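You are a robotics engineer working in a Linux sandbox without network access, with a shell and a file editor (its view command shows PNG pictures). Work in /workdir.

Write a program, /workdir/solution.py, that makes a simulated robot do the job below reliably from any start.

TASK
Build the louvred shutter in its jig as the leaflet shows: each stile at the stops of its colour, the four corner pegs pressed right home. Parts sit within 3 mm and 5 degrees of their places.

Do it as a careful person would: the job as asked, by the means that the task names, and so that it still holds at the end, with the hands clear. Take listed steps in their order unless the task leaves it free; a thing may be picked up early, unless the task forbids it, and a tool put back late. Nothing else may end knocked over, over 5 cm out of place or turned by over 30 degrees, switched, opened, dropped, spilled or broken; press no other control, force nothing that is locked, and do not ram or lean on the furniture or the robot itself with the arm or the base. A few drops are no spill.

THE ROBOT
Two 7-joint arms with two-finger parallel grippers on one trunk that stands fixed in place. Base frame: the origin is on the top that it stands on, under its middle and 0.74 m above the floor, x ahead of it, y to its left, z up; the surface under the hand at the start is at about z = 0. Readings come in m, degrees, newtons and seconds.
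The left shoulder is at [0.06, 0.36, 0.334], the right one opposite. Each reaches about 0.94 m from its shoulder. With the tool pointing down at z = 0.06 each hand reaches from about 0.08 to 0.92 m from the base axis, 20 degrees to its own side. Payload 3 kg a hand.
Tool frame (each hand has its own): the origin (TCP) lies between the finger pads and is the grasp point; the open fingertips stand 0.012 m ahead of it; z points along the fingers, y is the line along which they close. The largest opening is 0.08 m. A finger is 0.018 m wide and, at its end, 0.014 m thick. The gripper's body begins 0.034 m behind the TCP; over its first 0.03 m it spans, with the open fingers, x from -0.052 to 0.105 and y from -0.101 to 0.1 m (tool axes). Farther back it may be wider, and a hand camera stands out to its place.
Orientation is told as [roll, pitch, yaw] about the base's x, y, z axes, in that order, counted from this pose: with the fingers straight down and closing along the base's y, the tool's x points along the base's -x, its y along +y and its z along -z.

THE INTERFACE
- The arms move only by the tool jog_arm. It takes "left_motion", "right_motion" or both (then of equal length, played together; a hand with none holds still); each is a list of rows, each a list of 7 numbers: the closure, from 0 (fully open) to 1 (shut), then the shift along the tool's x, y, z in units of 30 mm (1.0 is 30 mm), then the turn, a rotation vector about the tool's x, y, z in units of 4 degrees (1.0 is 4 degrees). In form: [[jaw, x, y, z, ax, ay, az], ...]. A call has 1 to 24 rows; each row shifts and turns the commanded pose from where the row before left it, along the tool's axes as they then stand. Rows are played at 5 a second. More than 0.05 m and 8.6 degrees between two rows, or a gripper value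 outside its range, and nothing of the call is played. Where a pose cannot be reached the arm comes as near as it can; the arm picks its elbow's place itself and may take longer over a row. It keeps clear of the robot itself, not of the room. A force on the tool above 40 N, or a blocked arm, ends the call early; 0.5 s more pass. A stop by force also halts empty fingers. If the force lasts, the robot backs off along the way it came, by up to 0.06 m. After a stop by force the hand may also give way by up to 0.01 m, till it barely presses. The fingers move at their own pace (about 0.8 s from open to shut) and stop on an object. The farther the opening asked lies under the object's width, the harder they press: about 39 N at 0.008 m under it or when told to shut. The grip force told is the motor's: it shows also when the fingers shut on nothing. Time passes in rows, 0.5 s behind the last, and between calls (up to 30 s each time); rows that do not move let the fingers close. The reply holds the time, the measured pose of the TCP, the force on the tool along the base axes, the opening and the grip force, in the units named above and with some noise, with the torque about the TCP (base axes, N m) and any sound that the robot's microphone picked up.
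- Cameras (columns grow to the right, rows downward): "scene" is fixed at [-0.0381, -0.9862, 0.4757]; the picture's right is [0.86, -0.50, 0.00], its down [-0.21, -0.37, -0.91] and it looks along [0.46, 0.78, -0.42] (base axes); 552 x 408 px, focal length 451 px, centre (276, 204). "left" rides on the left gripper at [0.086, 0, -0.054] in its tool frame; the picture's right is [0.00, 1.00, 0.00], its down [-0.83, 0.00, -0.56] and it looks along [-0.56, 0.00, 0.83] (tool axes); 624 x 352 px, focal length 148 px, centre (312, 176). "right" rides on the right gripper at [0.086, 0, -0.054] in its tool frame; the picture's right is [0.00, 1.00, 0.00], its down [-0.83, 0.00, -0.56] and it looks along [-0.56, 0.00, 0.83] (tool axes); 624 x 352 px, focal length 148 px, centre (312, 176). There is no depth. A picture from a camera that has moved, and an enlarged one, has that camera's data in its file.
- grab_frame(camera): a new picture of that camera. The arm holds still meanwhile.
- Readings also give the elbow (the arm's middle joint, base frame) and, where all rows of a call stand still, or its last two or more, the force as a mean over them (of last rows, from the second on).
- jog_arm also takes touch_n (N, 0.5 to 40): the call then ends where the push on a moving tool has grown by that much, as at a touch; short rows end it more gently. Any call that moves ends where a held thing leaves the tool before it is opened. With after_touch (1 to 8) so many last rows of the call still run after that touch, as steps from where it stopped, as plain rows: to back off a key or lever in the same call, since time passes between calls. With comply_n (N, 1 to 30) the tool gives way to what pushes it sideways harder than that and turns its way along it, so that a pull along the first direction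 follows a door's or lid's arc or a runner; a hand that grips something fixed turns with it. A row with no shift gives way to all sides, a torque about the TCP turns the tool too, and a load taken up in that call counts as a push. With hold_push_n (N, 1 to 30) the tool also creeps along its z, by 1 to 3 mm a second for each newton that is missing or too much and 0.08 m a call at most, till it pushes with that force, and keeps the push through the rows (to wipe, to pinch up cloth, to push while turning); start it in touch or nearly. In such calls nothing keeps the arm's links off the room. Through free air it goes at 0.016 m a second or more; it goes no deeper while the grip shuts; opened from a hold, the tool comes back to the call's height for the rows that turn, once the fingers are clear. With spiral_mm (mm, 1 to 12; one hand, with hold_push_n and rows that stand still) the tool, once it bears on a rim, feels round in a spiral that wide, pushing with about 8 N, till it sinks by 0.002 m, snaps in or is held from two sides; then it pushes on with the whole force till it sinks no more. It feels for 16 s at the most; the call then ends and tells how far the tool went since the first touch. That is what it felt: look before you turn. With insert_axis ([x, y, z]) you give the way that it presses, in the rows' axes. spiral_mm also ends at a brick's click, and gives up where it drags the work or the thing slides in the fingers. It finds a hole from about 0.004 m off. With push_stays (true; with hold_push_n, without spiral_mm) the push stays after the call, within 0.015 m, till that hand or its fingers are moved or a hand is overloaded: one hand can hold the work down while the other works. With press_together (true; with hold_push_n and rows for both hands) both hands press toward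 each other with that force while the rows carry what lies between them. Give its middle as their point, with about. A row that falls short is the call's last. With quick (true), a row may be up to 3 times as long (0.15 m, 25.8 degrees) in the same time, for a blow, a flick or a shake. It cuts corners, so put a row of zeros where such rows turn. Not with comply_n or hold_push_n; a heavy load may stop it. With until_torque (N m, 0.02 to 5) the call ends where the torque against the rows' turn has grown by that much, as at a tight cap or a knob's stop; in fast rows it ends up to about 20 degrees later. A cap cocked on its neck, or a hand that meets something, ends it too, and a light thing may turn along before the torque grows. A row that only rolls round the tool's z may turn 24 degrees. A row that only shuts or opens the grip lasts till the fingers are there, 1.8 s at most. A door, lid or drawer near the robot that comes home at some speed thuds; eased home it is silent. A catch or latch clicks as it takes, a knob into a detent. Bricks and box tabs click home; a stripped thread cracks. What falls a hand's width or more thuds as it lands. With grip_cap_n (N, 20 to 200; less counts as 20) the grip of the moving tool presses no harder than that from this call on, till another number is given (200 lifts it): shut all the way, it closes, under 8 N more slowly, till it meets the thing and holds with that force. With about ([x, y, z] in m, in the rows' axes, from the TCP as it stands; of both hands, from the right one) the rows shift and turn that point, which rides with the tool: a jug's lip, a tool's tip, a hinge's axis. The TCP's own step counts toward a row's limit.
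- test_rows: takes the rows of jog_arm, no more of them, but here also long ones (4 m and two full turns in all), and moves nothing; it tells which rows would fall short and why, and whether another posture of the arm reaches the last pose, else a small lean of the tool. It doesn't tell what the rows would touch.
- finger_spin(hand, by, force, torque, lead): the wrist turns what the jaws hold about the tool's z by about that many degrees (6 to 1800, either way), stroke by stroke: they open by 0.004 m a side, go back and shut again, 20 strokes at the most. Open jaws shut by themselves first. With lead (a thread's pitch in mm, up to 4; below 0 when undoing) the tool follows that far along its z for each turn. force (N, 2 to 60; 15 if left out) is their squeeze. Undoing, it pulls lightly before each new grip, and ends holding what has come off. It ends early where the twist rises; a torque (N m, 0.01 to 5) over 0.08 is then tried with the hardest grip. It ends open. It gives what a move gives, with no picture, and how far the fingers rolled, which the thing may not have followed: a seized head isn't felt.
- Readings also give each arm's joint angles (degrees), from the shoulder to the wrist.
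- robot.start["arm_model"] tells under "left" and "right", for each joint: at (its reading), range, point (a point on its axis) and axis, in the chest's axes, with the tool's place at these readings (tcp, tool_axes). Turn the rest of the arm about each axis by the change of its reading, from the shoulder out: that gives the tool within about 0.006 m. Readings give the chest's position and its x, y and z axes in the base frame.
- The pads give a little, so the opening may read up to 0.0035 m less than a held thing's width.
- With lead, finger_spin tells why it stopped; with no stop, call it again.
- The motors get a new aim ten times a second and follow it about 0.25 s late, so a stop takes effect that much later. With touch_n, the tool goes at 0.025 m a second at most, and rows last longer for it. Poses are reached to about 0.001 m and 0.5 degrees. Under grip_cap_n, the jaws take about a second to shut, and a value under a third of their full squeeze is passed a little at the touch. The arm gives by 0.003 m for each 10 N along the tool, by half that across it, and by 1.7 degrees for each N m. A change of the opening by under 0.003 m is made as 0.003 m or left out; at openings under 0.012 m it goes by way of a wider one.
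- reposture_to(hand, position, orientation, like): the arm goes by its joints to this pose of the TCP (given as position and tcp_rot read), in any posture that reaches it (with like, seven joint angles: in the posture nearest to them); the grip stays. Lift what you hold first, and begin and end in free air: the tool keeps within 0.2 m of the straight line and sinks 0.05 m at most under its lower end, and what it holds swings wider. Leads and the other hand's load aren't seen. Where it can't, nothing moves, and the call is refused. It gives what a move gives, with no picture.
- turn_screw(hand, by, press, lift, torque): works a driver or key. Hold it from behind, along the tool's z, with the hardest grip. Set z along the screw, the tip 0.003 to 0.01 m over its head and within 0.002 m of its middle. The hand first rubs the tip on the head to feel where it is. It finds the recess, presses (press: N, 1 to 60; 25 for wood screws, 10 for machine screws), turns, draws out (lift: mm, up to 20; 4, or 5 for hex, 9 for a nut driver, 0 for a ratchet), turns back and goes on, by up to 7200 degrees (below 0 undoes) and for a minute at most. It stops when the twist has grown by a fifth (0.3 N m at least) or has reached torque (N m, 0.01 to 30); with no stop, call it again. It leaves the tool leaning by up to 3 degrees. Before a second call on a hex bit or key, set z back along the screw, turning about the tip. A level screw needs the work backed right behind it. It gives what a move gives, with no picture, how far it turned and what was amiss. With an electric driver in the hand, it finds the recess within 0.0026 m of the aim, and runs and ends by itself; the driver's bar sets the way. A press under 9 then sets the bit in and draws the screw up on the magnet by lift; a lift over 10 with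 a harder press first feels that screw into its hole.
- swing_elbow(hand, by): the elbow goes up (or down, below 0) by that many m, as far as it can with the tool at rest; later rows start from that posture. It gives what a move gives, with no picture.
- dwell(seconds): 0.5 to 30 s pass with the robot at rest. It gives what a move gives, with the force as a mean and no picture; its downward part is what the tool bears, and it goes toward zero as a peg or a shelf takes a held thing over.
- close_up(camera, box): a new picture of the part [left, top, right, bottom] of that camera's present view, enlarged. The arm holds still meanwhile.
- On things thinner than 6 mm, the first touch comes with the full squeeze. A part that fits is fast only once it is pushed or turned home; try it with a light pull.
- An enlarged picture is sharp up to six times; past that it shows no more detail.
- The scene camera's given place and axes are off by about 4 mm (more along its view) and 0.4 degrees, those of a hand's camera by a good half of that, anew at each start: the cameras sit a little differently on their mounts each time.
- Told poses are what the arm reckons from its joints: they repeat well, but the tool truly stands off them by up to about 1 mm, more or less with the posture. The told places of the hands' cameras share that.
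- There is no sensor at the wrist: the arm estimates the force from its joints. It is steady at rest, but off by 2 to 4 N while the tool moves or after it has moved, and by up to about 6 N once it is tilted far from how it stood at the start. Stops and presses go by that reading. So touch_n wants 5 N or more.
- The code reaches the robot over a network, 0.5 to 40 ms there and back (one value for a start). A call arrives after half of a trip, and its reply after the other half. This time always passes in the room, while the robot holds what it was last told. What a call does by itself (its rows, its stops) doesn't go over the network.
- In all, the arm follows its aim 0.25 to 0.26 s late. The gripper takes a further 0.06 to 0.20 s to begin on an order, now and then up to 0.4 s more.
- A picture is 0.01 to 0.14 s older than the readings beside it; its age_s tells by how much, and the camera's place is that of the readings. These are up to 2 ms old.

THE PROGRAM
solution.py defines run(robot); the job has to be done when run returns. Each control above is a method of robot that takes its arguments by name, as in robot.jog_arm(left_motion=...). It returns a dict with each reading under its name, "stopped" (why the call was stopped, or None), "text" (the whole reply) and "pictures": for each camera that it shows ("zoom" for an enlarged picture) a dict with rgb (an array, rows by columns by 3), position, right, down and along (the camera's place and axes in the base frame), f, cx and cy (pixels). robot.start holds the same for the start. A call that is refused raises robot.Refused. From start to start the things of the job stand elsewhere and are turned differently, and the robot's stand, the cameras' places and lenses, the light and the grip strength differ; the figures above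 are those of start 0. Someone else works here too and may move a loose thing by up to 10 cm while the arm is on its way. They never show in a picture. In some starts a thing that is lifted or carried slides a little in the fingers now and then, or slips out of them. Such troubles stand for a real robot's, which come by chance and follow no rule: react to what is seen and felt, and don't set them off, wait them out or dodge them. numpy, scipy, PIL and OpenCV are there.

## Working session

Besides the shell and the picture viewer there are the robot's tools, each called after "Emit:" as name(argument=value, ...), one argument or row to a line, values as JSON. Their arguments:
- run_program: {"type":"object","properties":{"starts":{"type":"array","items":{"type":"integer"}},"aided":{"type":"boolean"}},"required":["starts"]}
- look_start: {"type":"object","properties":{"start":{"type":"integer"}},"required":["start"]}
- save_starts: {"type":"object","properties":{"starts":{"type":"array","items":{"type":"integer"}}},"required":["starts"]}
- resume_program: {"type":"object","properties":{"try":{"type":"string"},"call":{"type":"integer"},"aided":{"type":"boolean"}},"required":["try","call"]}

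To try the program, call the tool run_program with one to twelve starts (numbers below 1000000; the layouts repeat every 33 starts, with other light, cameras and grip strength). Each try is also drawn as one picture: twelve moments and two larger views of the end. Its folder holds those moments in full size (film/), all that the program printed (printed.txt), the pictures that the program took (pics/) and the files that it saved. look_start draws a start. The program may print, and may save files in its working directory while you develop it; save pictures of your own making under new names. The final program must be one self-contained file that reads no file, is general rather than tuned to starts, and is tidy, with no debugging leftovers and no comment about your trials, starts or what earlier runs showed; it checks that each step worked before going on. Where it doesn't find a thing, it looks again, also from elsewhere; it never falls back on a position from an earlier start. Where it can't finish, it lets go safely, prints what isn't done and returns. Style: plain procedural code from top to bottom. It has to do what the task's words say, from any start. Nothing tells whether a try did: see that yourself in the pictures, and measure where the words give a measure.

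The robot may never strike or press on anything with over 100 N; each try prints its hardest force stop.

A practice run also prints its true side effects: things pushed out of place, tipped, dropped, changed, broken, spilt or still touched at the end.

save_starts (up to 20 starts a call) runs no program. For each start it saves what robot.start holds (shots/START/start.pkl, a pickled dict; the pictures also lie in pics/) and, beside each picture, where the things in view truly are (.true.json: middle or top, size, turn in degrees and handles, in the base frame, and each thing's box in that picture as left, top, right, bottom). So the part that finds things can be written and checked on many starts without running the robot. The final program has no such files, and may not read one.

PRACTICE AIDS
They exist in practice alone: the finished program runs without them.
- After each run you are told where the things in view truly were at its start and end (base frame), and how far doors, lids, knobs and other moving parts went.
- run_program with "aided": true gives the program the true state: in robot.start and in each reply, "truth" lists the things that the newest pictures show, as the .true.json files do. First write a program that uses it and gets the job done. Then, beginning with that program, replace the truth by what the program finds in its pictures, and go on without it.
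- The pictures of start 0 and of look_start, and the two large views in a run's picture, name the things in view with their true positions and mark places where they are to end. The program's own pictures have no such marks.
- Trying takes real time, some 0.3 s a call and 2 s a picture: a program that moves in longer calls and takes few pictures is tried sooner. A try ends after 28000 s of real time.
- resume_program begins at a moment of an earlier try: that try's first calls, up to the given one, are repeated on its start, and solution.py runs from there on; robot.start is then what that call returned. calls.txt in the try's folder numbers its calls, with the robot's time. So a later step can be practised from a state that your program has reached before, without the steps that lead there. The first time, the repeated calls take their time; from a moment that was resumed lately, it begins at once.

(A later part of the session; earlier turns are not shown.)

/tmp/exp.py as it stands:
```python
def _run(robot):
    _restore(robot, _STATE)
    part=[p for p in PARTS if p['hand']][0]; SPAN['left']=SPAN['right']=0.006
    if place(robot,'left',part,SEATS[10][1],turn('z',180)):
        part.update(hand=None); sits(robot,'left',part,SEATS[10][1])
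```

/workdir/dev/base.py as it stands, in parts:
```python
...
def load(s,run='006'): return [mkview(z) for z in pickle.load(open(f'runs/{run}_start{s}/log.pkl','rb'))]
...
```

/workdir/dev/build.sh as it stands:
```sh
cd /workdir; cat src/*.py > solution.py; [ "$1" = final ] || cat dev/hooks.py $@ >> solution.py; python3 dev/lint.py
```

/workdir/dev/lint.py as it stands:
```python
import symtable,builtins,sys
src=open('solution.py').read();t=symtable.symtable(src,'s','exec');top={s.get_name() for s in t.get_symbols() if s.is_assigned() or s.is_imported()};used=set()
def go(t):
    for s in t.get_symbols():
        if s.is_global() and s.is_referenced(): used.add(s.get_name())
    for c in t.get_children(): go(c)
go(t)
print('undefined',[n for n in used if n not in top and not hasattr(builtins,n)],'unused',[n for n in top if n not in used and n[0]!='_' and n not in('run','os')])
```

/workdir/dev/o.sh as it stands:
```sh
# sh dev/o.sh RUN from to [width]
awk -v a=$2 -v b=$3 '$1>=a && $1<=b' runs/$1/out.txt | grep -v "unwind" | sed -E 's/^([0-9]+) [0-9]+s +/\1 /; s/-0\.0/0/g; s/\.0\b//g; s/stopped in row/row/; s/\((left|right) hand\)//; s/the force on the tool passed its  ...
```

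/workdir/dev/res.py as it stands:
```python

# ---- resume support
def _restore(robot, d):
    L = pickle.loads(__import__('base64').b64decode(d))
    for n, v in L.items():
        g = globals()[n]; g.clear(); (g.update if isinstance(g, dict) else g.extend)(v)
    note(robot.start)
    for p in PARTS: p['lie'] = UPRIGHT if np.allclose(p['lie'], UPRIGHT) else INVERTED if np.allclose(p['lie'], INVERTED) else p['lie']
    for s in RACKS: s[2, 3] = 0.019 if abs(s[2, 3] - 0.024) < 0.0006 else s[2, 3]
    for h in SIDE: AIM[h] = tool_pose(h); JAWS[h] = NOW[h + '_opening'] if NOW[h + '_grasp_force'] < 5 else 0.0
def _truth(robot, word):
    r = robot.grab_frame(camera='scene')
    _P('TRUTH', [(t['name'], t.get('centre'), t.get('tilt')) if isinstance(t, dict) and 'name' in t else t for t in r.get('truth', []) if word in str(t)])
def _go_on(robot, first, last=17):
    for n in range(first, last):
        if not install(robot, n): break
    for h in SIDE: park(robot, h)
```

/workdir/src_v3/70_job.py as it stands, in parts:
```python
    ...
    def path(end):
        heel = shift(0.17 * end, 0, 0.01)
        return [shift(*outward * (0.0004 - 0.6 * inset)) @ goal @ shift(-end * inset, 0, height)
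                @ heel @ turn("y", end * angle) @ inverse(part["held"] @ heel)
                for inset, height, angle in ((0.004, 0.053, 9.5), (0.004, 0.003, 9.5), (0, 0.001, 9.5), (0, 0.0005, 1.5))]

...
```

```bash
cd /workdir && sh dev/o.sh 052_start140 513 584 230 | grep -v "unwind" | head -130
```

```text
513 fit#97 cover strip [512, 513] [238.2 30.3 47.1 0.1 0 -90] d (-0.4 0.3 -0.2 0 0 0) sup 1.00
513 <sits True
513 <install True
513 >install  13
513 >choose_grip peg[351.3 -484.5 4 0 0 0] [97 150 15 0 0 0]
513 <choose_grip <right,[0 0 55 0 0 0],[0 0 0 0 0 90]>
513 >pick  right peg[351.3 -484.5 4 0 0 0] [0 0 55 0 0 0]
514 play l 14 [400 360 200 0 15 0] err (0.6 -0.3 -0.7 -0.1 0.4 -0.2) F [0.5, -2.5, -0.3] o 79.9   
516 play l 10 [420 520 320 0 15 0] err (-0.1 0.5 -0.2 0.1 0.1 0.2) F [0.1, -2.4, -0.2] o 79.9   
517 play r 10 [400 -360 200 0 15 0] err (-1.5 -0.2 0.5 0 0.2 0) F [0.8, -0.5, -1.1] o 79.9   
519 play r 9 [351.3 -484.5 94 0 0 0] err (-1.8 0.3 0.4 0.1 0.1 -0.1) F [-0.6, 2.1, 2] o 20.5   
520 fit#98 peg [520] [352.1 -484.9 4 -0.1 -1.6 0] d (0.8 -0.4 0 -0.1 -1.6 0) sup 0.98
521 play r 7 [350.5 -484.8 79.9 0 0 0] err (-0.9 0.8 0.3 0.1 0.2 -0.1) F [-1.5, 1.5, 1.2] o 20.5 {'touch_n': 12}  
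523 settled (-0.4 0.1 0.1 0.1 0.1 -0.1)
524 play r 9 [350.5 -484.8 58.9 0 0 0] err (-0.8 -0.3 0 0.1 0.2 -0.1) F [-0.8, 0.1, 0.4] o 20.5 {'touch_n': 12}  
525 play r 4 [350.5 -484.8 58.9 0 0 0] err (-0.8 -0.3 0 0.1 0.2 -0.1) F [-0.9, 0.1, 0.7] o 7   
526 play r 10 [350.5 -484.8 105 0 0 0] err (-0.8 0 -0.4 0.1 0.2 -0.1) F [-0.2, -1.1, -0.8] o 7   
526 <pick True
526 >place  right peg[350.5 -484.8 49.6 0 0 0] [97 150 15 0 0 0] [0 0 0 0 0 90]
528 play r 43 [432.1 179.1 131 0 0.2 89.9] err (23.7 -37.7 -0.7 -0.1 0.3 -4.4) F [-0.8, 1.6, 1.1] o 0  row 15 : the held thing left the tool q[ 37  32  16 107 -12  44 -26]
528 TRAVELFAIL row 15 : the held thing left the tool; the commanded pose is now the measured one [432.1 179.1 131 0 0.2 89.9]
528 <place False
529 play r 4 [455.8 141.4 130.3 0.3 0.3 85.5] err (-0.1 -0.2 -0.3 0 0 -0.1) F [-0.9, 1.4, 1.2] o 13   
530 play r 9 [456 141.6 170.3 0.3 0.3 85.5] err (0 0.3 0.5 0 0 -0.1) F [-2.5, 0.5, 0.4] o 13   
530 >search  peg[455.6 142.1 75.3 0.2 0.1 85.6]
530 >spot_fallen  left peg 0.4556 0.1421
532 play r 27 [420 -520 320 0 15 0] err (-0.7 -0.2 0.3 -0.1 -0.3 -0.2) F [0.5, 2.2, -0.5] o 79.9   q[ -6 -18 -14 137 -10  75 -15]
533 play l 20 [494.7 209.4 248 0 6 -120] err (0.4 0.7 -1 0.2 0.1 0.2) F [0.9, 0.9, -0.1] o 79.9   q[ 19  -8   2 142  -8  46 -94]
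535 play l 16 [388.4 181.2 248 0 6 -30] err (0.8 0.1 -1 0.3 0.3 0.3) F [1.2, -1.1, -0.2] o 79.9   q[ 15 -20  13 152   5  54  -5]
537 play l 16 [416.6 74.9 248 0 6 60] err (0.7 0 -1.4 0.3 0.3 0) F [0.1, -0.9, -0.2] o 79.9   q[  9 -10  28 142  14  47  87]
538 fit#99 BEST of 8 [534, 536, 538] <peg[511.9 210.7 4.8 -163.3 -89 -58.7],0.7931>
540 play l 28 [530.5 183.5 132.9 0 20 -120] err (0.7 0.1 -1.1 0.1 0 0.1) F [0.2, -0.6, -0.2] o 79.9   q[  4  14  20 136 -43  37 -61]
542 play l 16 [514.2 202.6 131 0 6 -30] err (0.8 0.1 -1.6 0.1 0.2 0.3) F [1.2, -0.9, -0.5] o 79.9   q[  2  12  16 137  -7  38  -5]
544 play l 16 [522.3 170.6 131 0 6 60] err (0.6 0.6 -1.8 0.1 0 0.2) F [0.1, -0.8, -0.9] o 79.9   q[ 12  12   9 137   8  32  75]
545 fit#100 BEST of 12 [541, 543, 545, 534] <peg[557.4 170.4 4.3 -105.5 -89.4 63.1],0.7105>
545 <spot_fallen None
545 <search None
545 >choose_grip peg[557.4 170.4 4.3 -105.5 -89.4 63.1] [97 150 15 0 0 0]
545 <choose_grip None
545 >choose_grip peg[309.4 -484.4 4 0 0 0] [97 150 15 0 0 0]
545 <choose_grip <right,[0 0 55.8 0 12 0],[0 0 0 0 0 90]>
545 >pick  right peg[309.4 -484.4 4 0 0 0] [0 0 55.8 0 12 0]
546 play l 16 [420 520 320 0 15 0] err (-0.6 0.3 -1 0.4 0 0.3) F [0.6, -1.7, -0.3] o 79.9   q[-10 -18 -10 137  -9  75 -16]
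547 play r 11 [309.4 -484.4 94.8 0 12 0] err (-0.8 0.4 0.3 0.1 0 -0.2) F [2.3, -0.1, 0.3] o 20   
548 fit#101 peg [548] [309.4 -484.8 4 0 -1.2 0] d (0 -0.5 0 0 -1.2 0) sup 1.00
549 play r 7 [308.2 -484.9 80.8 0 12 0] err (0 0.1 -0.2 0.1 0 -0.2) F [-0.7, 0.9, 1] o 20 {'touch_n': 12}  
551 settled (0 0.1 -0.2 0.1 0 0.2)
552 play r 9 [308.2 -484.9 59.8 0 12 0] err (-0.2 -0.1 -0.2 0.1 0 0.3) F [-1.5, 1.8, 1] o 20 {'touch_n': 12}  
553 play r 4 [308.2 -484.9 59.8 0 12 0] err (-0.2 -0.1 -0.2 0.1 0 0.3) F [-1.5, 1.8, 1.2] o 7   
554 play r 10 [308.2 -484.9 105.8 0 12 0] err (-0.3 0.3 0.4 0.1 0 0.2) F [-0.5, 0.7, -0.2] o 7   
554 <pick True
554 >place  right peg[308.1 -484.6 50.5 0 0 -0.1] [97 150 15 0 0 0] [0 0 0 0 0 90]
556 play r 45 [432.1 179.7 131.7 0 12 90.3] err (93.8 -277.6 -8.2 -0.5 -0.1 -28.8) F [0.9, 0.4, 1.3] o 0  row 5 : the held thing left the tool q[ 24  21   7 122 -12  48 -22]
556 TRAVELFAIL row 5 : the held thing left the tool; the commanded pose is now the measured one [432.1 179.7 131.7 0 12 90.3]
556 <place False
557 play r 4 [525.9 -97.9 123.5 -0.2 12.4 61.4] err (0 0.2 0 0 0 0) F [0.5, -0.1, 1.2] o 13   
558 play r 9 [529.9 -90.3 162.6 -0.2 12.4 61.4] err (0.2 0.4 0 0 0 0) F [-0.8, 0.5, 0.3] o 13   
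558 >search  peg[526 -98.2 67.8 -0.3 0.4 61.2]
558 >spot_fallen  right peg 0.5260 0982
559 play r 20 [487.7 -31.5 247.3 0 6 -60] err (-0.1 -0.1 -0.6 -0.1 0 -0.1) F [0.2, 0.3, -0.1] o 79.9   q[ 32   4   4 127   8  48  91]
561 play r 16 [459.4 -136.5 247.3 0 6 30] err (-0.7 -0.5 -0.4 -0.1 0 0) F [0, 1.4, -0.4] o 79.9   q[ 28  -6   2 138   0  54  -1]
563 play r 16 [564.4 -164.8 247.3 0 6 120] err (0.3 -0.2 -0.6 -0.2 0.2 -0.1) F [-1.5, -1.4, 0.9] o 79.9   q[ 24   5  -1 126  -8  49 -92]
564 fit#102 BEST of 8 [560, 562, 564] <peg[527.6 -130.8 3.1 169.7 -89.3 98.2],0.9825>
566 play r 28 [517.7 -81.3 128.8 0 6 -60] err (0.7 0.1 0.4 -0.1 0.2 0.3) F [0.5, -1.8, 1.4] o 79.9   q[ 42  17 -11 130  17  35  77]
568 play r 16 [509.1 -111.9 128.8 0 6 30] err (0.2 0 0.6 0.1 0.2 -0.1) F [-1.1, 0.2, 2.7] o 79.9   q[ 31  16  -2 130   1  40  -2]
570 play r 16 [539.7 -120.4 128.8 0 6 120] err (0.5 0.3 0.5 -0.1 -0.1 0) F [-1.5, 1.5, 1.3] o 79.9   q[ 22  17   5 130 -14  34 -82]
571 fit#103 BEST of 12 [567, 569, 571, 560] <peg[527.2 -130.9 4 129.7 -89.7 138.2],0.9333>
571 <spot_fallen None
571 <search None
571 >choose_grip peg[527.2 -130.9 4 129.7 -89.7 138.2] [97 150 15 0 0 0]
571 <choose_grip None
571 >choose_grip peg[557.4 170.4 4.3 -105.5 -89.4 63.1] [97 150 15 0 0 0]
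571 <choose_grip None
571 >choose_grip peg[393.1 -484.5 4 0 0 0] [97 150 15 0 0 0]
571 <choose_grip <right,[0 0 55 0 0 0],[0 0 0 0 0 90]>
571 >pick  right peg[393.1 -484.5 4 0 0 0] [0 0 55 0 0 0]
572 play r 20 [393.1 -484.5 94 0 0 0] err (1.1 0.3 0.3 0.2 0 0.3) F [-0.9, 1, 0.3] o 19.6   q[  1   1 -21 164   2  16 -22]
573 fit#104 peg [573] [394.1 -484.8 4 0.1 -2 0] d (1 -0.3 0 0.1 -2 0) sup 1.00
574 play r 7 [392.1 -484.9 79.9 0 0 0] err (0.7 0.1 -0.1 0.2 0.1 0.4) F [0.5, 0.3, -0.2] o 19.6 {'touch_n': 12}  
577 settled (-0.3 0.3 -0.1 0.2 0 -0.2)
578 play r 9 [392.1 -484.9 58.9 0 0 0] err (-0.4 0.5 0.1 0.2 0.1 -0.2) F [-0.4, 0.8, 1] o 19.6 {'touch_n': 12}  
579 play r 4 [392.1 -484.9 58.9 0 0 0] err (-0.4 0.6 0.1 0.2 0 -0.2) F [-0.4, 0.9, 1.5] o 7   
580 play r 10 [392.1 -484.9 105 0 0 0] err (-0.4 0.2 0.3 0.2 0 -0.2) F [-0.3, 1.2, 0.5] o 7   
580 <pick True
580 >place  right peg[392.1 -484.6 50.2 0 0 0] [97 150 15 0 0 0] [0 0 0 0 0 90]
582 play r 41 [432.1 179.5 131.1 0.1 0 89.8] err (18.8 -28.2 -0.6 -0.1 0 -3.6) F [0.8, 0.6, 1] o 0  row 13 : the held thing left the tool q[ 43  32  11 106  -8  44 -29]
582 TRAVELFAIL row 13 : the held thing left the tool; the commanded pose is now the measured one [432.1 179.5 131.1 0.1 0 89.8]
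582 <place False
583 play r 4 [450.9 151.3 130.5 0.1 0.1 86.2] err (0 0.1 0 0 0 0) F [0.6, 0.4, 1] o 13   
584 play r 9 [451 151.4 170.5 0.1 0.1 86.2] err (0.1 0.1 0.3 0 0 0) F [-1.5, 1.2, 0.6] o 13   
584 >search  peg[450.9 151.6 75.4 -0.1 0.1 86.4]
584 >spot_fallen  left peg 0.4509 0.1516
```

```bash
cd /workdir && sh dev/o.sh 052_start140 633 716 200 | grep -v "unwind" | head -120; sed -n '/^def slide/,/^def [a-z_]*(.*/p' src/70_job.py | head -40; sed -n '/^def sliding_way/,/^$/p' src/*.py
```

```text
633 play r 12 [432.1 180 127 0 0 55.4] err (0.8 0 -0.2 -0.1 0 -0.2) F [-2.7, 1.2, 0.1] o 0   
633 <press_peg True
633 <install True
633 >install  14
633 >choose_grip peg[481 124.8 4.1 -54.3 -89.9 -61.5] [-97 150 15 0 0 0]
633 <choose_grip None
633 >choose_grip peg[527.2 -130.9 4 129.7 -89.7 138.2] [-97 150 15 0 0 0]
633 <choose_grip None
633 >choose_grip peg[557.4 170.4 4.3 -105.5 -89.4 63.1] [-97 150 15 0 0 0]
633 <choose_grip None
633 >fish_out  peg[481 124.8 4.1 -54.3 -89.9 -61.5]
635 play r 29 [420 -520 320 0 15 0] err (-2.1 -0.2 0.9 -0.2 -0.1 -0.1) F [0, 0.7, 0.8] o 0   q[ -3 -19 -18 137 -11  75 -14]
636 play l 17 [494.1 151.7 84.1 0.1 0.1 -5.8] err (3.1 0.8 -2.5 0.2 0 0.6) F [-0.2, 0.1, 0] o 70.9   q[ 18  17   6 140  -6  23  24]
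637 play l 14 [494.1 151.8 35.1 0.1 0.1 -5.8] err (3.1 1.3 -2.1 0.2 0.1 0.6) F [1.1, -1.4, -0.3] o 70.9 {'touch_n': 12}  
640 settled (0.4 -0.2 0.3 0.2 0.1 0.1)
641 play l 21 [494.1 151.8 11.1 0.1 0.1 -5.8] err (0.7 -0.4 2 0.2 0 0.1) F [0.6, -0.9, 0.7] o 70.9 {'touch_n': 6} row 19 : TOUCH 
642 play l 4 [494.8 151.4 13.1 0.3 0.1 -5.7] err (0 -0.1 -0.1 0 0 0) F [0.6, -1, 0.4] o 0   
643 play l 21 [494.1 151.6 94.1 0.1 0.1 -5.8] err (0.6 0.3 0 -0.3 0.1 -0.4) F [-0.3, -1, -1.1] o 0 {'touch_n': 15}  
644 play l 4 [494.1 151.6 94.1 0.1 0.1 -5.8] err (0.7 0.3 0 -0.3 0.1 -0.4) F [-0.3, -1, -1] o 13   
645 play l 10 [494.2 151.5 134.1 0.1 0.1 -5.8] err (0.7 0.6 0.5 -0.3 0.1 -0.4) F [-0.2, -0.8, -0.5] o 13   
645 >search  peg[481 124.8 4.1 -54.3 -89.9 -61.5]
645 >spot_fallen  left peg 0.4810 0.1248
646 play l 20 [520 192.1 248 0 6 -120] err (1.3 1 0.3 -0.2 0.2 -0.2) F [0.2, -0.7, -0.6] o 79.7   q[ 10  -4  11 136  -7  46 -94]
648 play l 16 [413.7 163.9 248 0 6 -30] err (1.3 1.5 0.4 -0.3 0.3 -0.4) F [0.6, -1, -1] o 79.7   q[ 10 -16  19 147   6  54  -7]
650 play l 16 [441.9 57.6 248 0 6 60] err (0.9 1.1 0.7 -0.1 0.4 -0.3) F [-0.7, 0.3, 0.4] o 79.7   q[  6  -5  30 137  12  48  88]
651 fit#110 BEST of 16 [647, 649, 651] <peg[554.3 112.8 4 -49.6 -89.8 139.3],0.8679>
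652 play l 14 [400 360 200 0 15 0] err (1.8 2 -0.4 -0.4 0.3 -0.1) F [-0.8, -0.9, -0.7] o 79.7   
654 play l 20 [550.4 75.7 132.6 0 20 -120] err (0.3 0.3 0.4 0.1 0.2 0.2) F [0.6, -0.1, -0.3] o 79.7   q[ 19  22  16 120 -38  46 -58]
656 play l 16 [534.1 94.8 130.8 0 6 -30] err (0.2 0.2 -0.3 0 0 0) F [1.1, -2, -0.6] o 79.7   q[ 18  20  11 124  -6  43   3]
658 play l 12 [533.7 71.4 130.8 0 6 30] err (0.2 0.5 -0.3 0 0.1 -0.1) F [0.7, -0.4, -0.1] o 79.7   
659 fit#111 BEST of 12 [655, 657, 659, 647] <peg[554.1 51.7 5 -121.2 -89.5 31],0.5976>
659 <spot_fallen None
659 <search None
659 <fish_out True
659 >choose_grip peg[554.1 51.7 5 -121.2 -89.5 31] [-97 150 15 0 0 0]
659 <choose_grip None
659 >choose_grip peg[527.2 -130.9 4 129.7 -89.7 138.2] [-97 150 15 0 0 0]
659 <choose_grip None
659 >choose_grip peg[557.4 170.4 4.3 -105.5 -89.4 63.1] [-97 150 15 0 0 0]
659 <choose_grip None
659 >fish_out  peg[554.1 51.7 5 -121.2 -89.5 31]
660 play l 9 [554.8 82.1 84.8 -0.2 -7.6 -0.2] err (-0.3 0 0.1 0.1 0.1 0.1) F [-0.7, 0.2, -0.3] o 71.6   
661 play l 14 [554.5 81.9 35.8 -0.2 -7.6 -0.2] err (0.3 0.5 -0.4 0.1 0.1 0.1) F [0.8, 0.5, -0.7] o 71.6 {'touch_n': 12}  
664 settled (-0.5 -0.5 0.6 -0.4 0.1 0.1)
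665 play l 21 [554.3 81.8 11.8 -0.2 -7.6 -0.2] err (-1.2 -0.6 11.2 -0.4 0.1 0.1) F [0.1, -0.5, -0.3] o 71.6 {'touch_n': 6} row 12 : TOUCH 
666 play l 19 [554.9 82.1 94.8 -0.2 -7.6 -0.2] err (-0.4 0.2 0.2 -0.1 -0.3 -0.2) F [0.5, -0.2, -1] o 71.6 {'touch_n': 15}  
667 play l 10 [549.6 82.3 134.5 -0.2 -7.6 -0.2] err (-0.2 -0.4 0.3 -0.1 -0.3 -0.2) F [1, -0.9, -0.3] o 71.6   
667 >search  peg[554.1 51.7 5 -121.2 -89.5 31]
667 >spot_fallen  right peg 0.5541 0.0517
668 play l 19 [420 520 320 0 15 0] err (0.8 -0.8 1.3 -0.1 -0.3 -0.5) F [-0.3, -1.6, -0.3] o 79.7   q[ -6 -18 -15 137 -10  75 -16]
670 play r 26 [515.8 118.4 247.3 0 6 -60] err (-0.7 -0.8 -1.6 -0.3 -0.2 -0.1) F [0.9, -0.6, 1.1] o 79.6   q[ 37  23   9 100   2  55 104]
672 play r 16 [487.5 13.4 247.3 0 6 30] err (-0.4 -0.5 -1.1 -0.2 -0.3 -0.2) F [-1, -0.3, 0.2] o 79.6   q[ 24  12  18 116  -3  59  14]
674 play r 16 [592.5 -14.9 247.3 0 6 120] err (-0.9 -0.7 -0.4 -0.3 0.2 0) F [-0.1, -0.9, 0.9] o 79.6   q[ 13  22  24 104 -17  58 -75]
675 fit#112 BEST of 16 [671, 673, 675] <peg[554.2 112.4 2.6 -13.2 -86.3 103.5],0.7387>
676 play r 24 [535 93.9 130.5 0 6 -30] err (-0.6 -0.8 -1.2 -0.4 -0.1 0.1) F [0, 0.3, 1.1] o 79.6   q[ 38  34   5 101   4  47  70]
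678 play r 12 [534.8 71.4 130.5 0 6 30] err (-0.3 -0.8 -0.9 0 0 -0.2) F [-1.3, 0.4, 1.9] o 79.6   
680 play r 16 [549.8 89.9 132.2 0 20 120] err (-0.5 -0.9 -1.8 -0.1 0 -0.1) F [-0.4, 0.4, 1.8] o 79.6   q[ 31  39  19  93 -36  61 -52]
681 fit#113 BEST of 12 [677, 679, 681, 671] <peg[555.6 51.4 4.6 -70.4 -89.6 -19.8],0.5000>
681 <spot_fallen None
681 <search None
681 <fish_out True
681 >choose_grip peg[555.6 51.4 4.6 -70.4 -89.6 -19.8] [-97 150 15 0 0 0]
681 <choose_grip None
681 >choose_grip peg[527.2 -130.9 4 129.7 -89.7 138.2] [-97 150 15 0 0 0]
681 <choose_grip None
681 >choose_grip peg[557.4 170.4 4.3 -105.5 -89.4 63.1] [-97 150 15 0 0 0]
681 <choose_grip None
681 >fish_out  peg[555.6 51.4 4.6 -70.4 -89.6 -19.8]
683 play r 26 [420 -520 320 0 15 0] err (-2.3 0 1.1 -0.2 -0.1 -0.1) F [-0.5, 0.9, 0.9] o 79.6   q[-12 -18  -9 138  -8  75 -17]
685 play l 28 [551.2 81.3 84.7 -0.1 25.7 179.6] err (-0.1 -1 0.6 0.3 0 -0.2) F [1, 1.4, -0.7] o 71.6   q[ 22  25   3 128 -76  12 -82]
686 play l 14 [550.9 81.4 35.7 -0.1 25.7 179.6] err (0.2 -0.4 0.5 0.3 -0.1 -0.2) F [0.8, 1.3, -0.4] o 71.6 {'touch_n': 12}  
689 settled (0.2 -0.4 -0.5 -0.2 0 -0.2)
690 play l 20 [550.7 81.4 11.7 -0.1 25.7 179.6] err (-1.9 0 3.7 0 0 -0.2) F [-0.6, 1.6, 1.5] o 71.6 {'touch_n': 6} row 17 : TOUCH 
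691 play l 4 [548.8 81.4 15.4 -0.1 25.7 179.5] err (1 -0.2 0.3 -0.1 0 0.3) F [0.4, 1.1, -1.3] o 59   
692 play l 20 [551.2 81.2 94.7 -0.1 25.7 179.6] err (1.1 -0.1 0.1 -0.1 0 0.1) F [0.5, 0.4, -1.8] o 59 {'touch_n': 15}  
692 >put_down  left peg[555.6 51.4 4.6 -70.4 -89.6 -19.8]
695 play l 49 [480.1 420 111.2 0 0 0] err (-0.4 -0.3 0.6 0 -0.2 0) F [0.9, -1.2, -0.5] o 59   q[  2   5 -10 152   2  22 -10]
698 settled (0.8 -0.5 -0.6 0 0.3 0.5)
700 play l 38 [480.1 420 12 0 0 0] err (0.6 0.3 4 0 0.3 0.5) F [-0.2, -0.1, -0.5] o 59 {'touch_n': 8} row 12 : TOUCH 
700 <put_down None
701 play l 4 [480.7 420.3 16 0 0.3 0.5] err (0 0 -0.1 0 0 0) F [-0.3, -0.1, -0.7] o 66.1   
702 play l 9 [480.9 420.3 56 0 0.3 0.5] err (-1.1 0.1 -0.4 0 0 0) F [-0.3, -0.1, -1.1] o 66.1   
702 >search  peg[480.3 450.3 4.8 -90 -64.3 -179.5]
702 >spot_fallen  left peg 0.4803 0.4503
703 play l 20 [519.3 517.6 248 0 6 -120] err (-0.6 -0.7 0.1 0.1 -0.1 -0.2) F [0.9, 0.3, 0.2] o 79.9   q[ -10   -6   -8  140   -7   41 -133]
705 play l 20 [402.5 450.5 248 0 6 0] err (-0.9 -0.7 -0.1 0.1 -0.1 -0.3) F [0.4, -1.1, -0.9] o 79.9   q[-19 -25   5 156   1  54 -15]
707 play l 16 [480.1 372.5 248 0 6 90] err (-1.5 -1.1 -0.7 0.3 0.1 -0.4) F [0.4, -1.3, -0.5] o 79.9   q[-25 -16  22 148  16  48  75]
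708 fit#114 BEST of 4 [704, 706, 708] <peg[481.5 450.6 4.3 -96.1 -89.2 -174.3],0.7655>
710 play l 32 [493.3 440.6 130.9 0 6 -120] err (-0.8 -0.5 0.1 -0.1 -0.3 -0.3) F [0.9, -0.3, 0.9] o 79.9   q[ -20    4    9  152  -13   21 -119]
712 play l 20 [458 420.9 130.9 0 6 0] err (-0.7 -0.3 0.3 0.3 -0.1 -0.2) F [-0.5, -0.7, -0.2] o 79.9   q[-15   1   6 152  -2  33  -7]
714 play l 16 [481 397.2 130.9 0 6 90] err (-1.4 -0.9 -0.1 0 0.1 -0.3) F [-0.5, -1.2, -0.6] o 79.9   q[-11   2   6 152  12  28  73]
715 fit#115 BEST of 12 [711, 713, 715, 704] <peg[481.4 450.5 4.1 90.4 -89.1 -0.9],0.8592>
715 <spot_fallen None
715 <search None
715 <fish_out True
715 >choose_grip peg[527.2 -130.9 4 129.7 -89.7 138.2] [-97 150 15 0 0 0]
715 <choose_grip None
715 >choose_grip peg[557.4 170.4 4.3 -105.5 -89.4 63.1] [-97 150 15 0 0 0]
715 <choose_grip None
715 >choose_grip peg[481.4 450.5 4.1 90.4 -89.1 -0.9] [-97 150 15 0 0 0]
715 <choose_grip <left,[9 0 19 180 90 0],[372.7 21.2 180.1 27.2 -41.6 71.1]>
715 >pick  left peg[481.4 450.5 4.1 90.4 -89.1 -0.9] [9 0 19 180 90 0]
def slide(robot, part, seat):
    """Draw a part that no hand can take to a freer place, with the shut fingertips pressed onto it."""
    way, solids = sliding_way(part, seat) or [], surroundings(part) + RACKS
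    length, _, height = np.abs(MODELS[part["kind"]]["size"] @ part["lie"][:3, :3])
    best, offsets = (None, None, []), length * np.array([0, -0.3, 0.3, -0.42, 0.42])
    for pitch, offset, yaw, hand in itertools.product((0, 15, 30, 40), offsets, range(0, 360, 30), SIDE):
        touch = pointing((offset, 0, height / 2 + 0.005 * np.sin(np.radians(pitch))), yaw, pitch) @ shift(z=-0.012)
        poses = list(itertools.takewhile(
            lambda pose: reachable(hand, pose) and reachable(hand, shift(z=0.06) @ pose)
            and clearance(apply(pose, hand_points(0)), solids) > 0.003, (pose @ touch for pose in way)))
        best = max(best, (hand, touch, poses), key=lambda option: len(option[2]))
    hand, touch, poses = best
    if len(poses) < 2 or not approach(robot, hand, shift(z=0.06) @ poses[0], 0.0):
        return False
    settle(robot, hand, AIM[hand], 2)
    if move(robot, hand, shift(z=-0.006) @ poses[0], 0.003, touch_n=6):
        push = shift(z=AIM[hand][2, 3] - poses[0][2, 3] - 0.0035)
        play(robot, hand, [push @ pose for pose in poses[:1] * 2 + poses + poses[-1:] * 2], touch_n=25)
        part["pose"] = tool_pose(hand) @ inverse(way[0] @ touch) @ part["pose"]
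    move(robot, hand, shift(z=0.06) @ AIM[hand], 0.008)
    part["fallen"] = True
    search(robot, part)
    return True


def fish_out(robot, part):
def sliding_way(part, seat):
    """The shortest row of poses through which the part can be slid to where a hand can take it, or None."""
    start = shift(*(part["pose"] @ middle_of(part["kind"]))[:3, 3]) @ turn("z", heading(part["pose"] @ part["lie"]))
    own = inverse(start) @ part["pose"]
    rim = apply(shift(z=0.004) @ own, MODELS[part["kind"]]["hull"])
    solids = [solid for solid in surroundings(part) + RACKS if clearance(start[None, :3, 3], [solid]) < 0.3]
    room = min(0.0, clearance(apply(start, rim), solids)) - 0.0005
    steps = [shift(x) @ turn("z", angle) for angle in (0, -4, 4) for x in (0.012, -0.012)]
    steps += [shift(y=0.006), shift(y=-0.006)]
    ways, seen, tried = [[start]], set(), set()
    for way in itertools.islice(ways, 4000):
        for pose in [way[-1] @ step for step in steps]:
            place = np.array([pose[0, 3] / 0.006, pose[1, 3] / 0.006, heading(pose) / 8])
            cell, patch = tuple(place.round()), tuple((place / 4).round())
            if cell in seen or abs(pose[1, 3]) > 0.58 or clearance(apply(pose, rim), solids) < room:
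                continue
            seen.add(cell)
            ways.append(way + [pose])
            if patch not in tried and all(choose_grip(dict(part, pose=end @ own), seat) for end in ways[-1][-3::2]):
                return ways[-1]
            tried.add(patch)
    return None
```

```bash
cd /workdir && awk '{print $1,$2,$4}' runs/051_start140/calls.txt | sed -n '700,801p' | awk '{printf "%s:%d:%s ", $1,$2,substr($3,1,1)}'; echo; cat dev/pc.py | head -30; cat dev/mkres.sh; python3 - <<'E'
import glob,json,os
fs=sorted(glob.glob('runs/051_start140/pics/*.png'))
calls=[l.split() for l in open('runs/051_start140/calls.txt')]
pc=[c[0] for c in calls if c[3] in('close_up','grab_frame')]
print(len(fs),len(pc))
for f,c in list(zip(fs[::-1],pc[::-1]))[::-1][-95:]:
    j=json.load(open(f[:-4]+'.json'))
    print(c,os.path.basename(f)[:3],[round(x*1000) for x in j['position']],end=' | ')
E
```

```text
700:1205:c 701:1209:j 702:1213:j 703:1213:c 704:1216:j 705:1216:c 706:1219:j 707:1219:c 708:1224:j 709:1224:c 710:1229:j 711:1229:c 712:1232:j 713:1232:c 714:1238:j 715:1239:j 716:1239:c 717:1243:j 718:1243:c 719:1247:j 720:1247:c 721:1254:j 722:1257:j 723:1257:c 724:1262:j 725:1262:c 726:1266:j 727:1266:c 728:1271:j 729:1272:r 730:1276:j 731:1276:c 732:1280:j 733:1280:c 734:1284:j 735:1284:c 736:1288:j 737:1288:c 738:1291:j 739:1291:c 740:1294:j 741:1294:c 742:1301:j 743:1301:r 744:1304:j 745:1304:c 746:1307:j 747:1307:c 748:1311:j 749:1311:c 750:1316:j 751:1316:r 752:1319:j 753:1324:j 754:1324:c 755:1327:j 756:1327:c 757:1330:j 758:1330:c 759:1335:j 760:1335:c 761:1339:j 762:1339:c 763:1343:j 764:1343:c 765:1349:j 766:1351:j 767:1351:c 768:1355:j 769:1355:c 770:1360:j 771:1360:c 772:1365:j 773:1368:j 774:1368:c 775:1372:j 776:1372:c 777:1377:j 778:1377:c 779:1382:j 780:1382:c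 781:1386:j 782:1386:c 783:1389:j 784:1389:c 785:1395:j 786:1396:j 787:1396:c 788:1399:j 789:1399:c 790:1402:j 791:1402:c 792:1409:j 793:1409:j 794:1409:c 795:1414:j 796:1414:c 797:1419:j 798:1422:j 799:1422:c 800:1429:j 801:1432:j 
# montage of the pictures of these calls: pc.py RUN call call ...
import sys,glob
from PIL import Image
d=glob.glob('runs/'+sys.argv[1]+'*')[0]
calls=[int(l.split()[0]) for l in open(d+'/calls.txt') if 'close_up' in l]
files=sorted(glob.glob(d+'/pics/*_zoom.png'),key=lambda f:int(f.split('/')[-1].split('_')[0]))
m=dict(zip(calls,files))
ims=[Image.open(m[int(n)]).convert('RGB') for n in sys.argv[2:]]
W,H=624,352
o=Image.new('RGB',(2*W,H*((len(ims)+1)//2)))
for i,im in enumerate(ims): o.paste(im.resize((W,H)),((i%2)*W,(i//2)*H))
o.save('v/a.png');print(len(calls),len(files))
# mkres.sh RUN CALL exp.py [more.py] : solution.py = src + hooks + state of RUN (parts as at CALL) + experiment (defines _run)
cd /workdir; python3 - "$1" "$2" > dev/_state.py <<'P'
import pickle,base64,sys
L=pickle.load(open(f'runs/{sys.argv[1]}/log.pkl','rb'));S=L['state']
S['PARTS']=L['views'][max(i for i in L['views'] if i<=int(sys.argv[2]))]['parts']
print('_STATE=%r'%base64.b64encode(pickle.dumps(S)))
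P
shift; shift; sh dev/build.sh dev/res.py dev/_state.py $@
250 247
465 516 [432, 30, 253] | 467 518 [305, 508, 124] | 468 519 [305, 508, 124] | 478 529 [240, 114, 168] | 479 530 [240, 114, 168] | 489 541 [239, 29, 254] | 490 542 [239, 29, 254] | 495 547 [265, -485, 150] | 503 556 [432, 94, 184] | 526 579 [237, -486, 165] | 535 589 [239, 108, 205] | 558 613 [308, -485, 149] | 568 623 [382, -144, 311] | 570 625 [325, -359, 310] | 572 627 [539, -416, 311] | 575 631 [471, -182, 193] | 577 633 [384, -335, 192] | 579 635 [523, -372, 192] | 581 637 [440, -376, 125] | 593 649 [372, -47, 310] | 595 651 [315, -261, 310] | 597 653 [528, -317, 311] | 600 657 [526, 52, 252] | 602 659 [489, -88, 252] | 604 661 [604, -82, 272] | 606 663 [488, -183, 400] | 608 665 [485, -83, 391] | 611 668 [358, 399, 401] | 613 670 [456, 420, 398] | 616 673 [337, -381, 400] | 618 675 [504, -380, 391] | 620 677 [457, -100, 400] | 623 680 [338, 548, 402] | 626 683 [397, -530, 401] | 628 685 [515, -451, 366] | 631 688 [515, 478, 380] | 633 691 [398, 249, 401] | 636 694 [337, -251, 401] | 639 697 [258, 49, 400] | 642 700 [207, -485, 178] | 651 709 [403, -170, 214] | 672 731 [358, 398, 402] | 674 733 [456, 418, 398] | 677 736 [337, -381, 399] | 679 738 [505, -381, 391] | 681 740 [458, -100, 400] | 684 743 [339, 548, 401] | 687 746 [398, -530, 400] | 689 748 [515, -450, 365] | 692 751 [514, 478, 380] | 694 753 [397, 248, 401] | 697 756 [337, -251, 400] | 700 759 [257, 49, 401] | 703 763 [299, -469, 337] | 705 765 [229, -340, 339] | 707 767 [377, -335, 337] | 709 769 [549, -224, 311] | 711 771 [415, -459, 310] | 713 773 [628, -516, 310] | 716 776 [341, 35, 311] | 718 778 [285, -179, 311] | 720 780 [498, -236, 311] | 723 783 [437, -395, 311] | 725 785 [204, -531, 311] | 727 787 [439, -666, 310] | 731 792 [640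, -294, 311] | 733 794 [483, -452, 312] | 735 796 [640, -608, 311] | 737 798 [389, -252, 338] | 739 800 [260, -321, 340] | 741 802 [255, -173, 339] | 745 806 [285, -190, 231] | 747 808 [189, -187, 233] | 749 810 [236, -103, 231] | 754 815 [398, 534, 312] | 756 817 [364, 321, 338] | 758 819 [239, 399, 342] | 760 821 [538, 553, 311] | 762 823 [303, 419, 312] | 764 825 [460, 263, 310] | 767 829 [378, 685, 312] | 769 831 [164, 627, 313] | 771 833 [378, 414, 311] | 774 836 [678, 613, 311] | 776 838 [464, 556, 311] | 778 840 [599, 322, 310] | 780 842 [281, 385, 312] | 782 844 [448, 249, 337] | 784 846 [281, 114, 310] | 787 849 [259, 106, 272] | 789 851 [214, 191, 274] | 791 853 [309, 194, 271] | 794 856 [296, 185, 311] | 796 858 [62, 50, 311] | 799 862 [296, -86, 310] | 
```

```bash
cd /workdir && python3 - <<'E'
from PIL import Image,ImageDraw
ns=[623,631,635,637,649,651,653,659]
W,H=624,352
o=Image.new('RGB',(2*W,H*4))
for i,n in enumerate(ns):
    im=Image.open(f'runs/051_start140/pics/{n}_zoom.png').convert('RGB').resize((W,H));ImageDraw.Draw(im).text((4,4),str(n),fill='yellow');o.paste(im,((i%2)*W,(i//2)*H))
o.save('v/a.png')
E
```

```text
(no output)
```

View /workdir/v/a.png

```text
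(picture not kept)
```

```bash
cd /workdir && sed -n '/^def pick/,/^def feel_round/p' src/70_job.py
```

```text
def pick(robot, hand, part, grip):
    """Take the part from where it lies, or from the other hand, and lift it. Tells whether the hand holds it."""
    SPAN[hand] = span(part, grip)
    pose, up = between_pads(part)
    above = shift(*up * max(0.035, 0.07 - (pose @ grip)[2, 3])) @ pose @ grip
    if not approach(robot, hand, above, SPAN[hand] + 0.012):
        BLOCKED.append(pose @ grip)
        return False
    thin = part["kind"] in ("slat", "peg")
    spread = (0.005, 0.005, 0.0002, 3, 3, 2) if thin and not part["fallen"] else (0.01, 0.01, 0.0005, 0.2, 0.2, 3)
    views = pictures_of(robot, hand, part)
    if not track(views, part, turned_spread(spread, part["lie"]), screens(part)) and not part["fallen"]:
        return False
    pose, up = between_pads(part)
    if not grasp(robot, hand, pose @ grip, up, thin and part["lie"] is not UPRIGHT):
        BLOCKED.extend(pose @ grip @ turn("z", angle) for angle in (0, 180))
        return False
    giver, part["hand"], part["held"] = part["hand"], hand, inverse(tool_pose(hand)) @ pose
    part["held"][1, 3] -= (part["held"] @ middle_of(part["kind"]))[1, 3]
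    if giver:
        let_go(robot, giver)
    move(robot, hand, shift(*up * (0.05 if part["fallen"] else 0.05 - pose[2, 3])) @ AIM[hand], 0.008)
    part["pose"] = tool_pose(hand) @ part["held"]
    make_room(robot, hand)
    return holds(hand)


def turned_spread(spread, axes):
    """A spread that is given along other axes, which stand so in the model's frame."""
    return (np.reshape(spread, (2, 3)) @ np.abs(axes[:3, :3].T)).ravel()


def sight_from_side(robot, hand, part):
    """See with the other hand's camera whether a held slat has sunk or tipped, which hardly shows from above."""
    part["pose"] = tool_pose(hand) @ part["held"]
    other, middle, holder = OTHER[hand], part["pose"] @ middle_of("slat"), giver_solids(part)
    poses = [pose for distance in (0.36, 0.44)
             for pose in viewpoints(other, middle[:3, 3], distance, [90 * SIDE[hand]], (-24, -12, 0))
             if clearance(apply(pose, hand_points(WIDE)), holder) > 0.06]
    if not holds(hand) or not poses or travel(robot, other, poses[0]):
        return
    view = picture(robot, other, apply(middle, [(-0.22, 0, 0), (0.22, 0, 0)]))
    view["told"] = JIG[hand] @ inverse(JIG[other]) @ view["told"]
    fits = [fit([view], MODELS["slat face"], tool_pose(hand) @ turn("y", pivot) @ part["held"] @ shift(x, 0, z),
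                (0.005, 0, 0.005, 0, 5, 0), (0.004, 0.0025, 0.0015, 0.0007), surroundings(part) + holder[:-1])
            for pivot in (0, -4, 4, -8, 8, -13, 13) for x in (0, -0.005, 0.005) for z in (0, -0.005, -0.01)]
    pose, backing = max(fits, key=lambda item: item[1])
    if backing > 0.55 and np.abs(apply(pose, MODELS["slat"]["hull"]) - hull_of(part)).max() > 0.002:
        part["held"] = inverse(tool_pose(hand)) @ pose


def show_slat(robot, hand, part):
    """Have the held slat sighted from the side; a hand that leans into that view leans the other way meanwhile."""
    hover = AIM[hand]
    lean = np.arcsin(hover[1, 2])
    if lean * SIDE[hand] < 0:
        sight_from_side(robot, hand, part)
    elif not travel(robot, hand, nudged(hover, np.array([0, 0, 0.01, -2 * lean, 0, 0])), part):
        sight_from_side(robot, hand, part)
        make_room(robot, hand)
        travel(robot, hand, hover, part)


def sight_load(robot, hand, part):
    """Measure how the part sits in the fingers; gives the pictures, or None."""
    spread, guesses = turned_spread((0.01, 0.001, 0.005, 0.5, 5, 0.5), part["lie"]), dict(pivots=(0, -5, 5, -10, 10))
    if part["kind"] == "peg":
        spread = [0.0004 if part["lie"] is UPRIGHT else 0.004] * 2 + [0.005, 5, 5, 0]
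    elif model_of(part) is MODELS["slat"]:
        show_slat(robot, hand, part)
        spread, guesses = (0.01, 0.001, 0.0002, 0.5, 0.1, 0.5), dict(slides=(0,))
    part["pose"] = tool_pose(hand) @ part["held"]
    views = pictures_of(robot, hand, part)
    if not holds(hand) or not track(views, part, spread, surroundings(part), **guesses):
        return None
    part["held"] = inverse(tool_pose(hand)) @ part["pose"]
    return views


def true_seat(hand, kind, seat, views):
    """The seat in the base frame: for a slat or a peg, as the pictures show its grooves or its hole."""
    seat = JIG[hand] @ seat
    if kind not in HOSTS:
        outward = (seat[:3, 3] - JIG[hand][:3, 3]) * (1, 1, 0)
        return shift(*(outward / np.linalg.norm(outward) * 0.0003)) @ seat
    marks = []
    for host in PARTS:
        if host["seat"] is not None and host["kind"] in HOSTS[kind]:
            model, nominal = MODELS[host["kind"]], JIG[hand] @ SEATS[host["seat"]][1]
            along, across, _ = apply(inverse(nominal), seat[:3, 3])
            if abs(across) < 0.15:
                pose, backing = fit(views, model, nominal, (0.001, 0.001, 0.0005, 0.1, 0.05, 0.1),
                                    (0.0015, 0.001, 0.0005), surroundings(host))
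                mark = (along, 0, model["size"][2])
                marks.append([apply(nominal, mark), apply(pose if backing > 0.4 else nominal, mark)])
    before, after = np.array(marks).transpose(1, 0, 2)
    spin = np.cross(before[-1] - before[0], after[-1] - after[0]) / 0.194 ** 2
    return nudged(seat, np.r_[(after - before).mean(0), spin])


def feel_round(robot, hand, part, pressed):
```

```bash
cd /workdir && cat > solution.py <<'E'
def run(robot):
    s = robot.start
    print(s.get("stopped"), s["right_position"], s["right_tcp_rot"], s["right_opening"], s["right_force"])
    print([l for l in s["text"].splitlines() if "heard" in l or "stop" in l])
    for _ in range(4):
        for cam in ("right", "scene"):
            r = robot.grab_frame(camera=cam)
            print(r["time_s"], cam, [(t.get("middle")) for t in r["truth"] if "peg" in str(t)])
        robot.dwell(seconds=1.0)
E
```

```text
(no output)
```

Emit:
resume_program(
  try="051_start140",
  call=589,
  aided=true,
)

```text
start 140: the program crashed; ended at 1007 s after 1 calls; force stops 0; side effects: lv peg3 on the floor; picture: runs/053_start140/film.png
truly, at the start (base frame, m): front shutter stile middle [0.316, 0.348, 0.018], turned -1.0 degrees; cover strip middle [0.415, 0.411, 0.005], turned 0.0 degrees; shutter rail middle [0.453, -0.309, 0.023], turned -5.0 degrees; back shutter stile middle [0.324, 0.259, 0.018], turned 4.0 degrees; cover strip middle [0.387, 0.495, 0.005], turned 172.0 degrees; shutter rail middle [0.569, -0.295, 0.023], turned -157.0 degrees; louvre slat middle [0.29, -0.213, 0.023], turned -90.0 degrees; louvre slat middle [0.29, -0.247, 0.023], turned -90.0 degrees; louvre slat middle [0.29, -0.281, 0.023], turned -90.0 degrees; louvre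 slat middle [0.29, -0.315, 0.023], turned -90.0 degrees; louvre slat middle [0.29, -0.349, 0.023], turned -90.0 degrees; louvre slat middle [0.29, -0.383, 0.023], turned -90.0 degrees; louvre slat middle [0.29, -0.417, 0.023], turned -90.0 degrees; corner peg middle [0.267, -0.485, 0.034], turned -90.0 degrees; corner peg middle [0.309, -0.485, 0.034], turned -90.0 degrees; corner peg middle [0.351, -0.485, 0.034], turned -90.0 degrees
truly, at the end (base frame, m): front shutter stile middle [0.238, 0.03, 0.03], turned -90.0 degrees; cover strip middle [0.432, 0.03, 0.052], turned -90.0 degrees; shutter rail middle [0.335, 0.18, 0.035], turned 90.0 degrees; back shutter stile middle [0.432, 0.03, 0.03], turned -90.0 degrees; cover strip middle [0.238, 0.03, 0.052], turned 90.0 degrees; shutter rail middle [0.335, -0.12, 0.035], turned 90.0 degrees; louvre slat middle [0.335, 0.132, 0.032], turned -90.0 degrees; louvre slat middle [0.334, 0.1, 0.032], turned -90.0 degrees; louvre slat middle [0.334, 0.068, 0.032], turned -90.0 degrees; louvre slat middle [0.335, 0.036, 0.032], turned -90.0 degrees; louvre slat middle [0.335, 0.004, 0.032], turned -90.0 degrees; louvre slat middle [0.335, -0.028, 0.032], turned -90.0 degrees; louvre slat middle [0.336, -0.06, 0.032], turned -90.0 degrees; corner peg middle [0.575, -0.335, 0.004], turned 133.0 degrees; shutter leaflet middle [0.654, 0.05, 0.133], turned -90.0 degrees
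stopped in row 8 (right hand): the held thing left the tool; the commanded pose is now the measured one [0.4559, -0.1683, 0.1225] [10.1, -18.4, 73.5] 0.0 [-1.1, 0.2, -1.0]
['heard: thud', 'stopped in row 8 (right hand): the held thing left the tool; the commanded pose is now the measured one']
Traceback (most recent call last):
  File "solution.py", line 8, in run
    print(r["time_s"], cam, [(t.get("middle")) for t in r["truth"] if "peg" in str(t)])
          ~^^^^^^^^^^
KeyError: 'time_s'
```

```bash
cd /workdir && sh dev/build.sh final && md5sum solution.py final_051.py.bak
```

```text
undefined [] unused []
b20241f20bdf48b83acc502353e357fc  solution.py
b20241f20bdf48b83acc502353e357fc  final_051.py.bak
```

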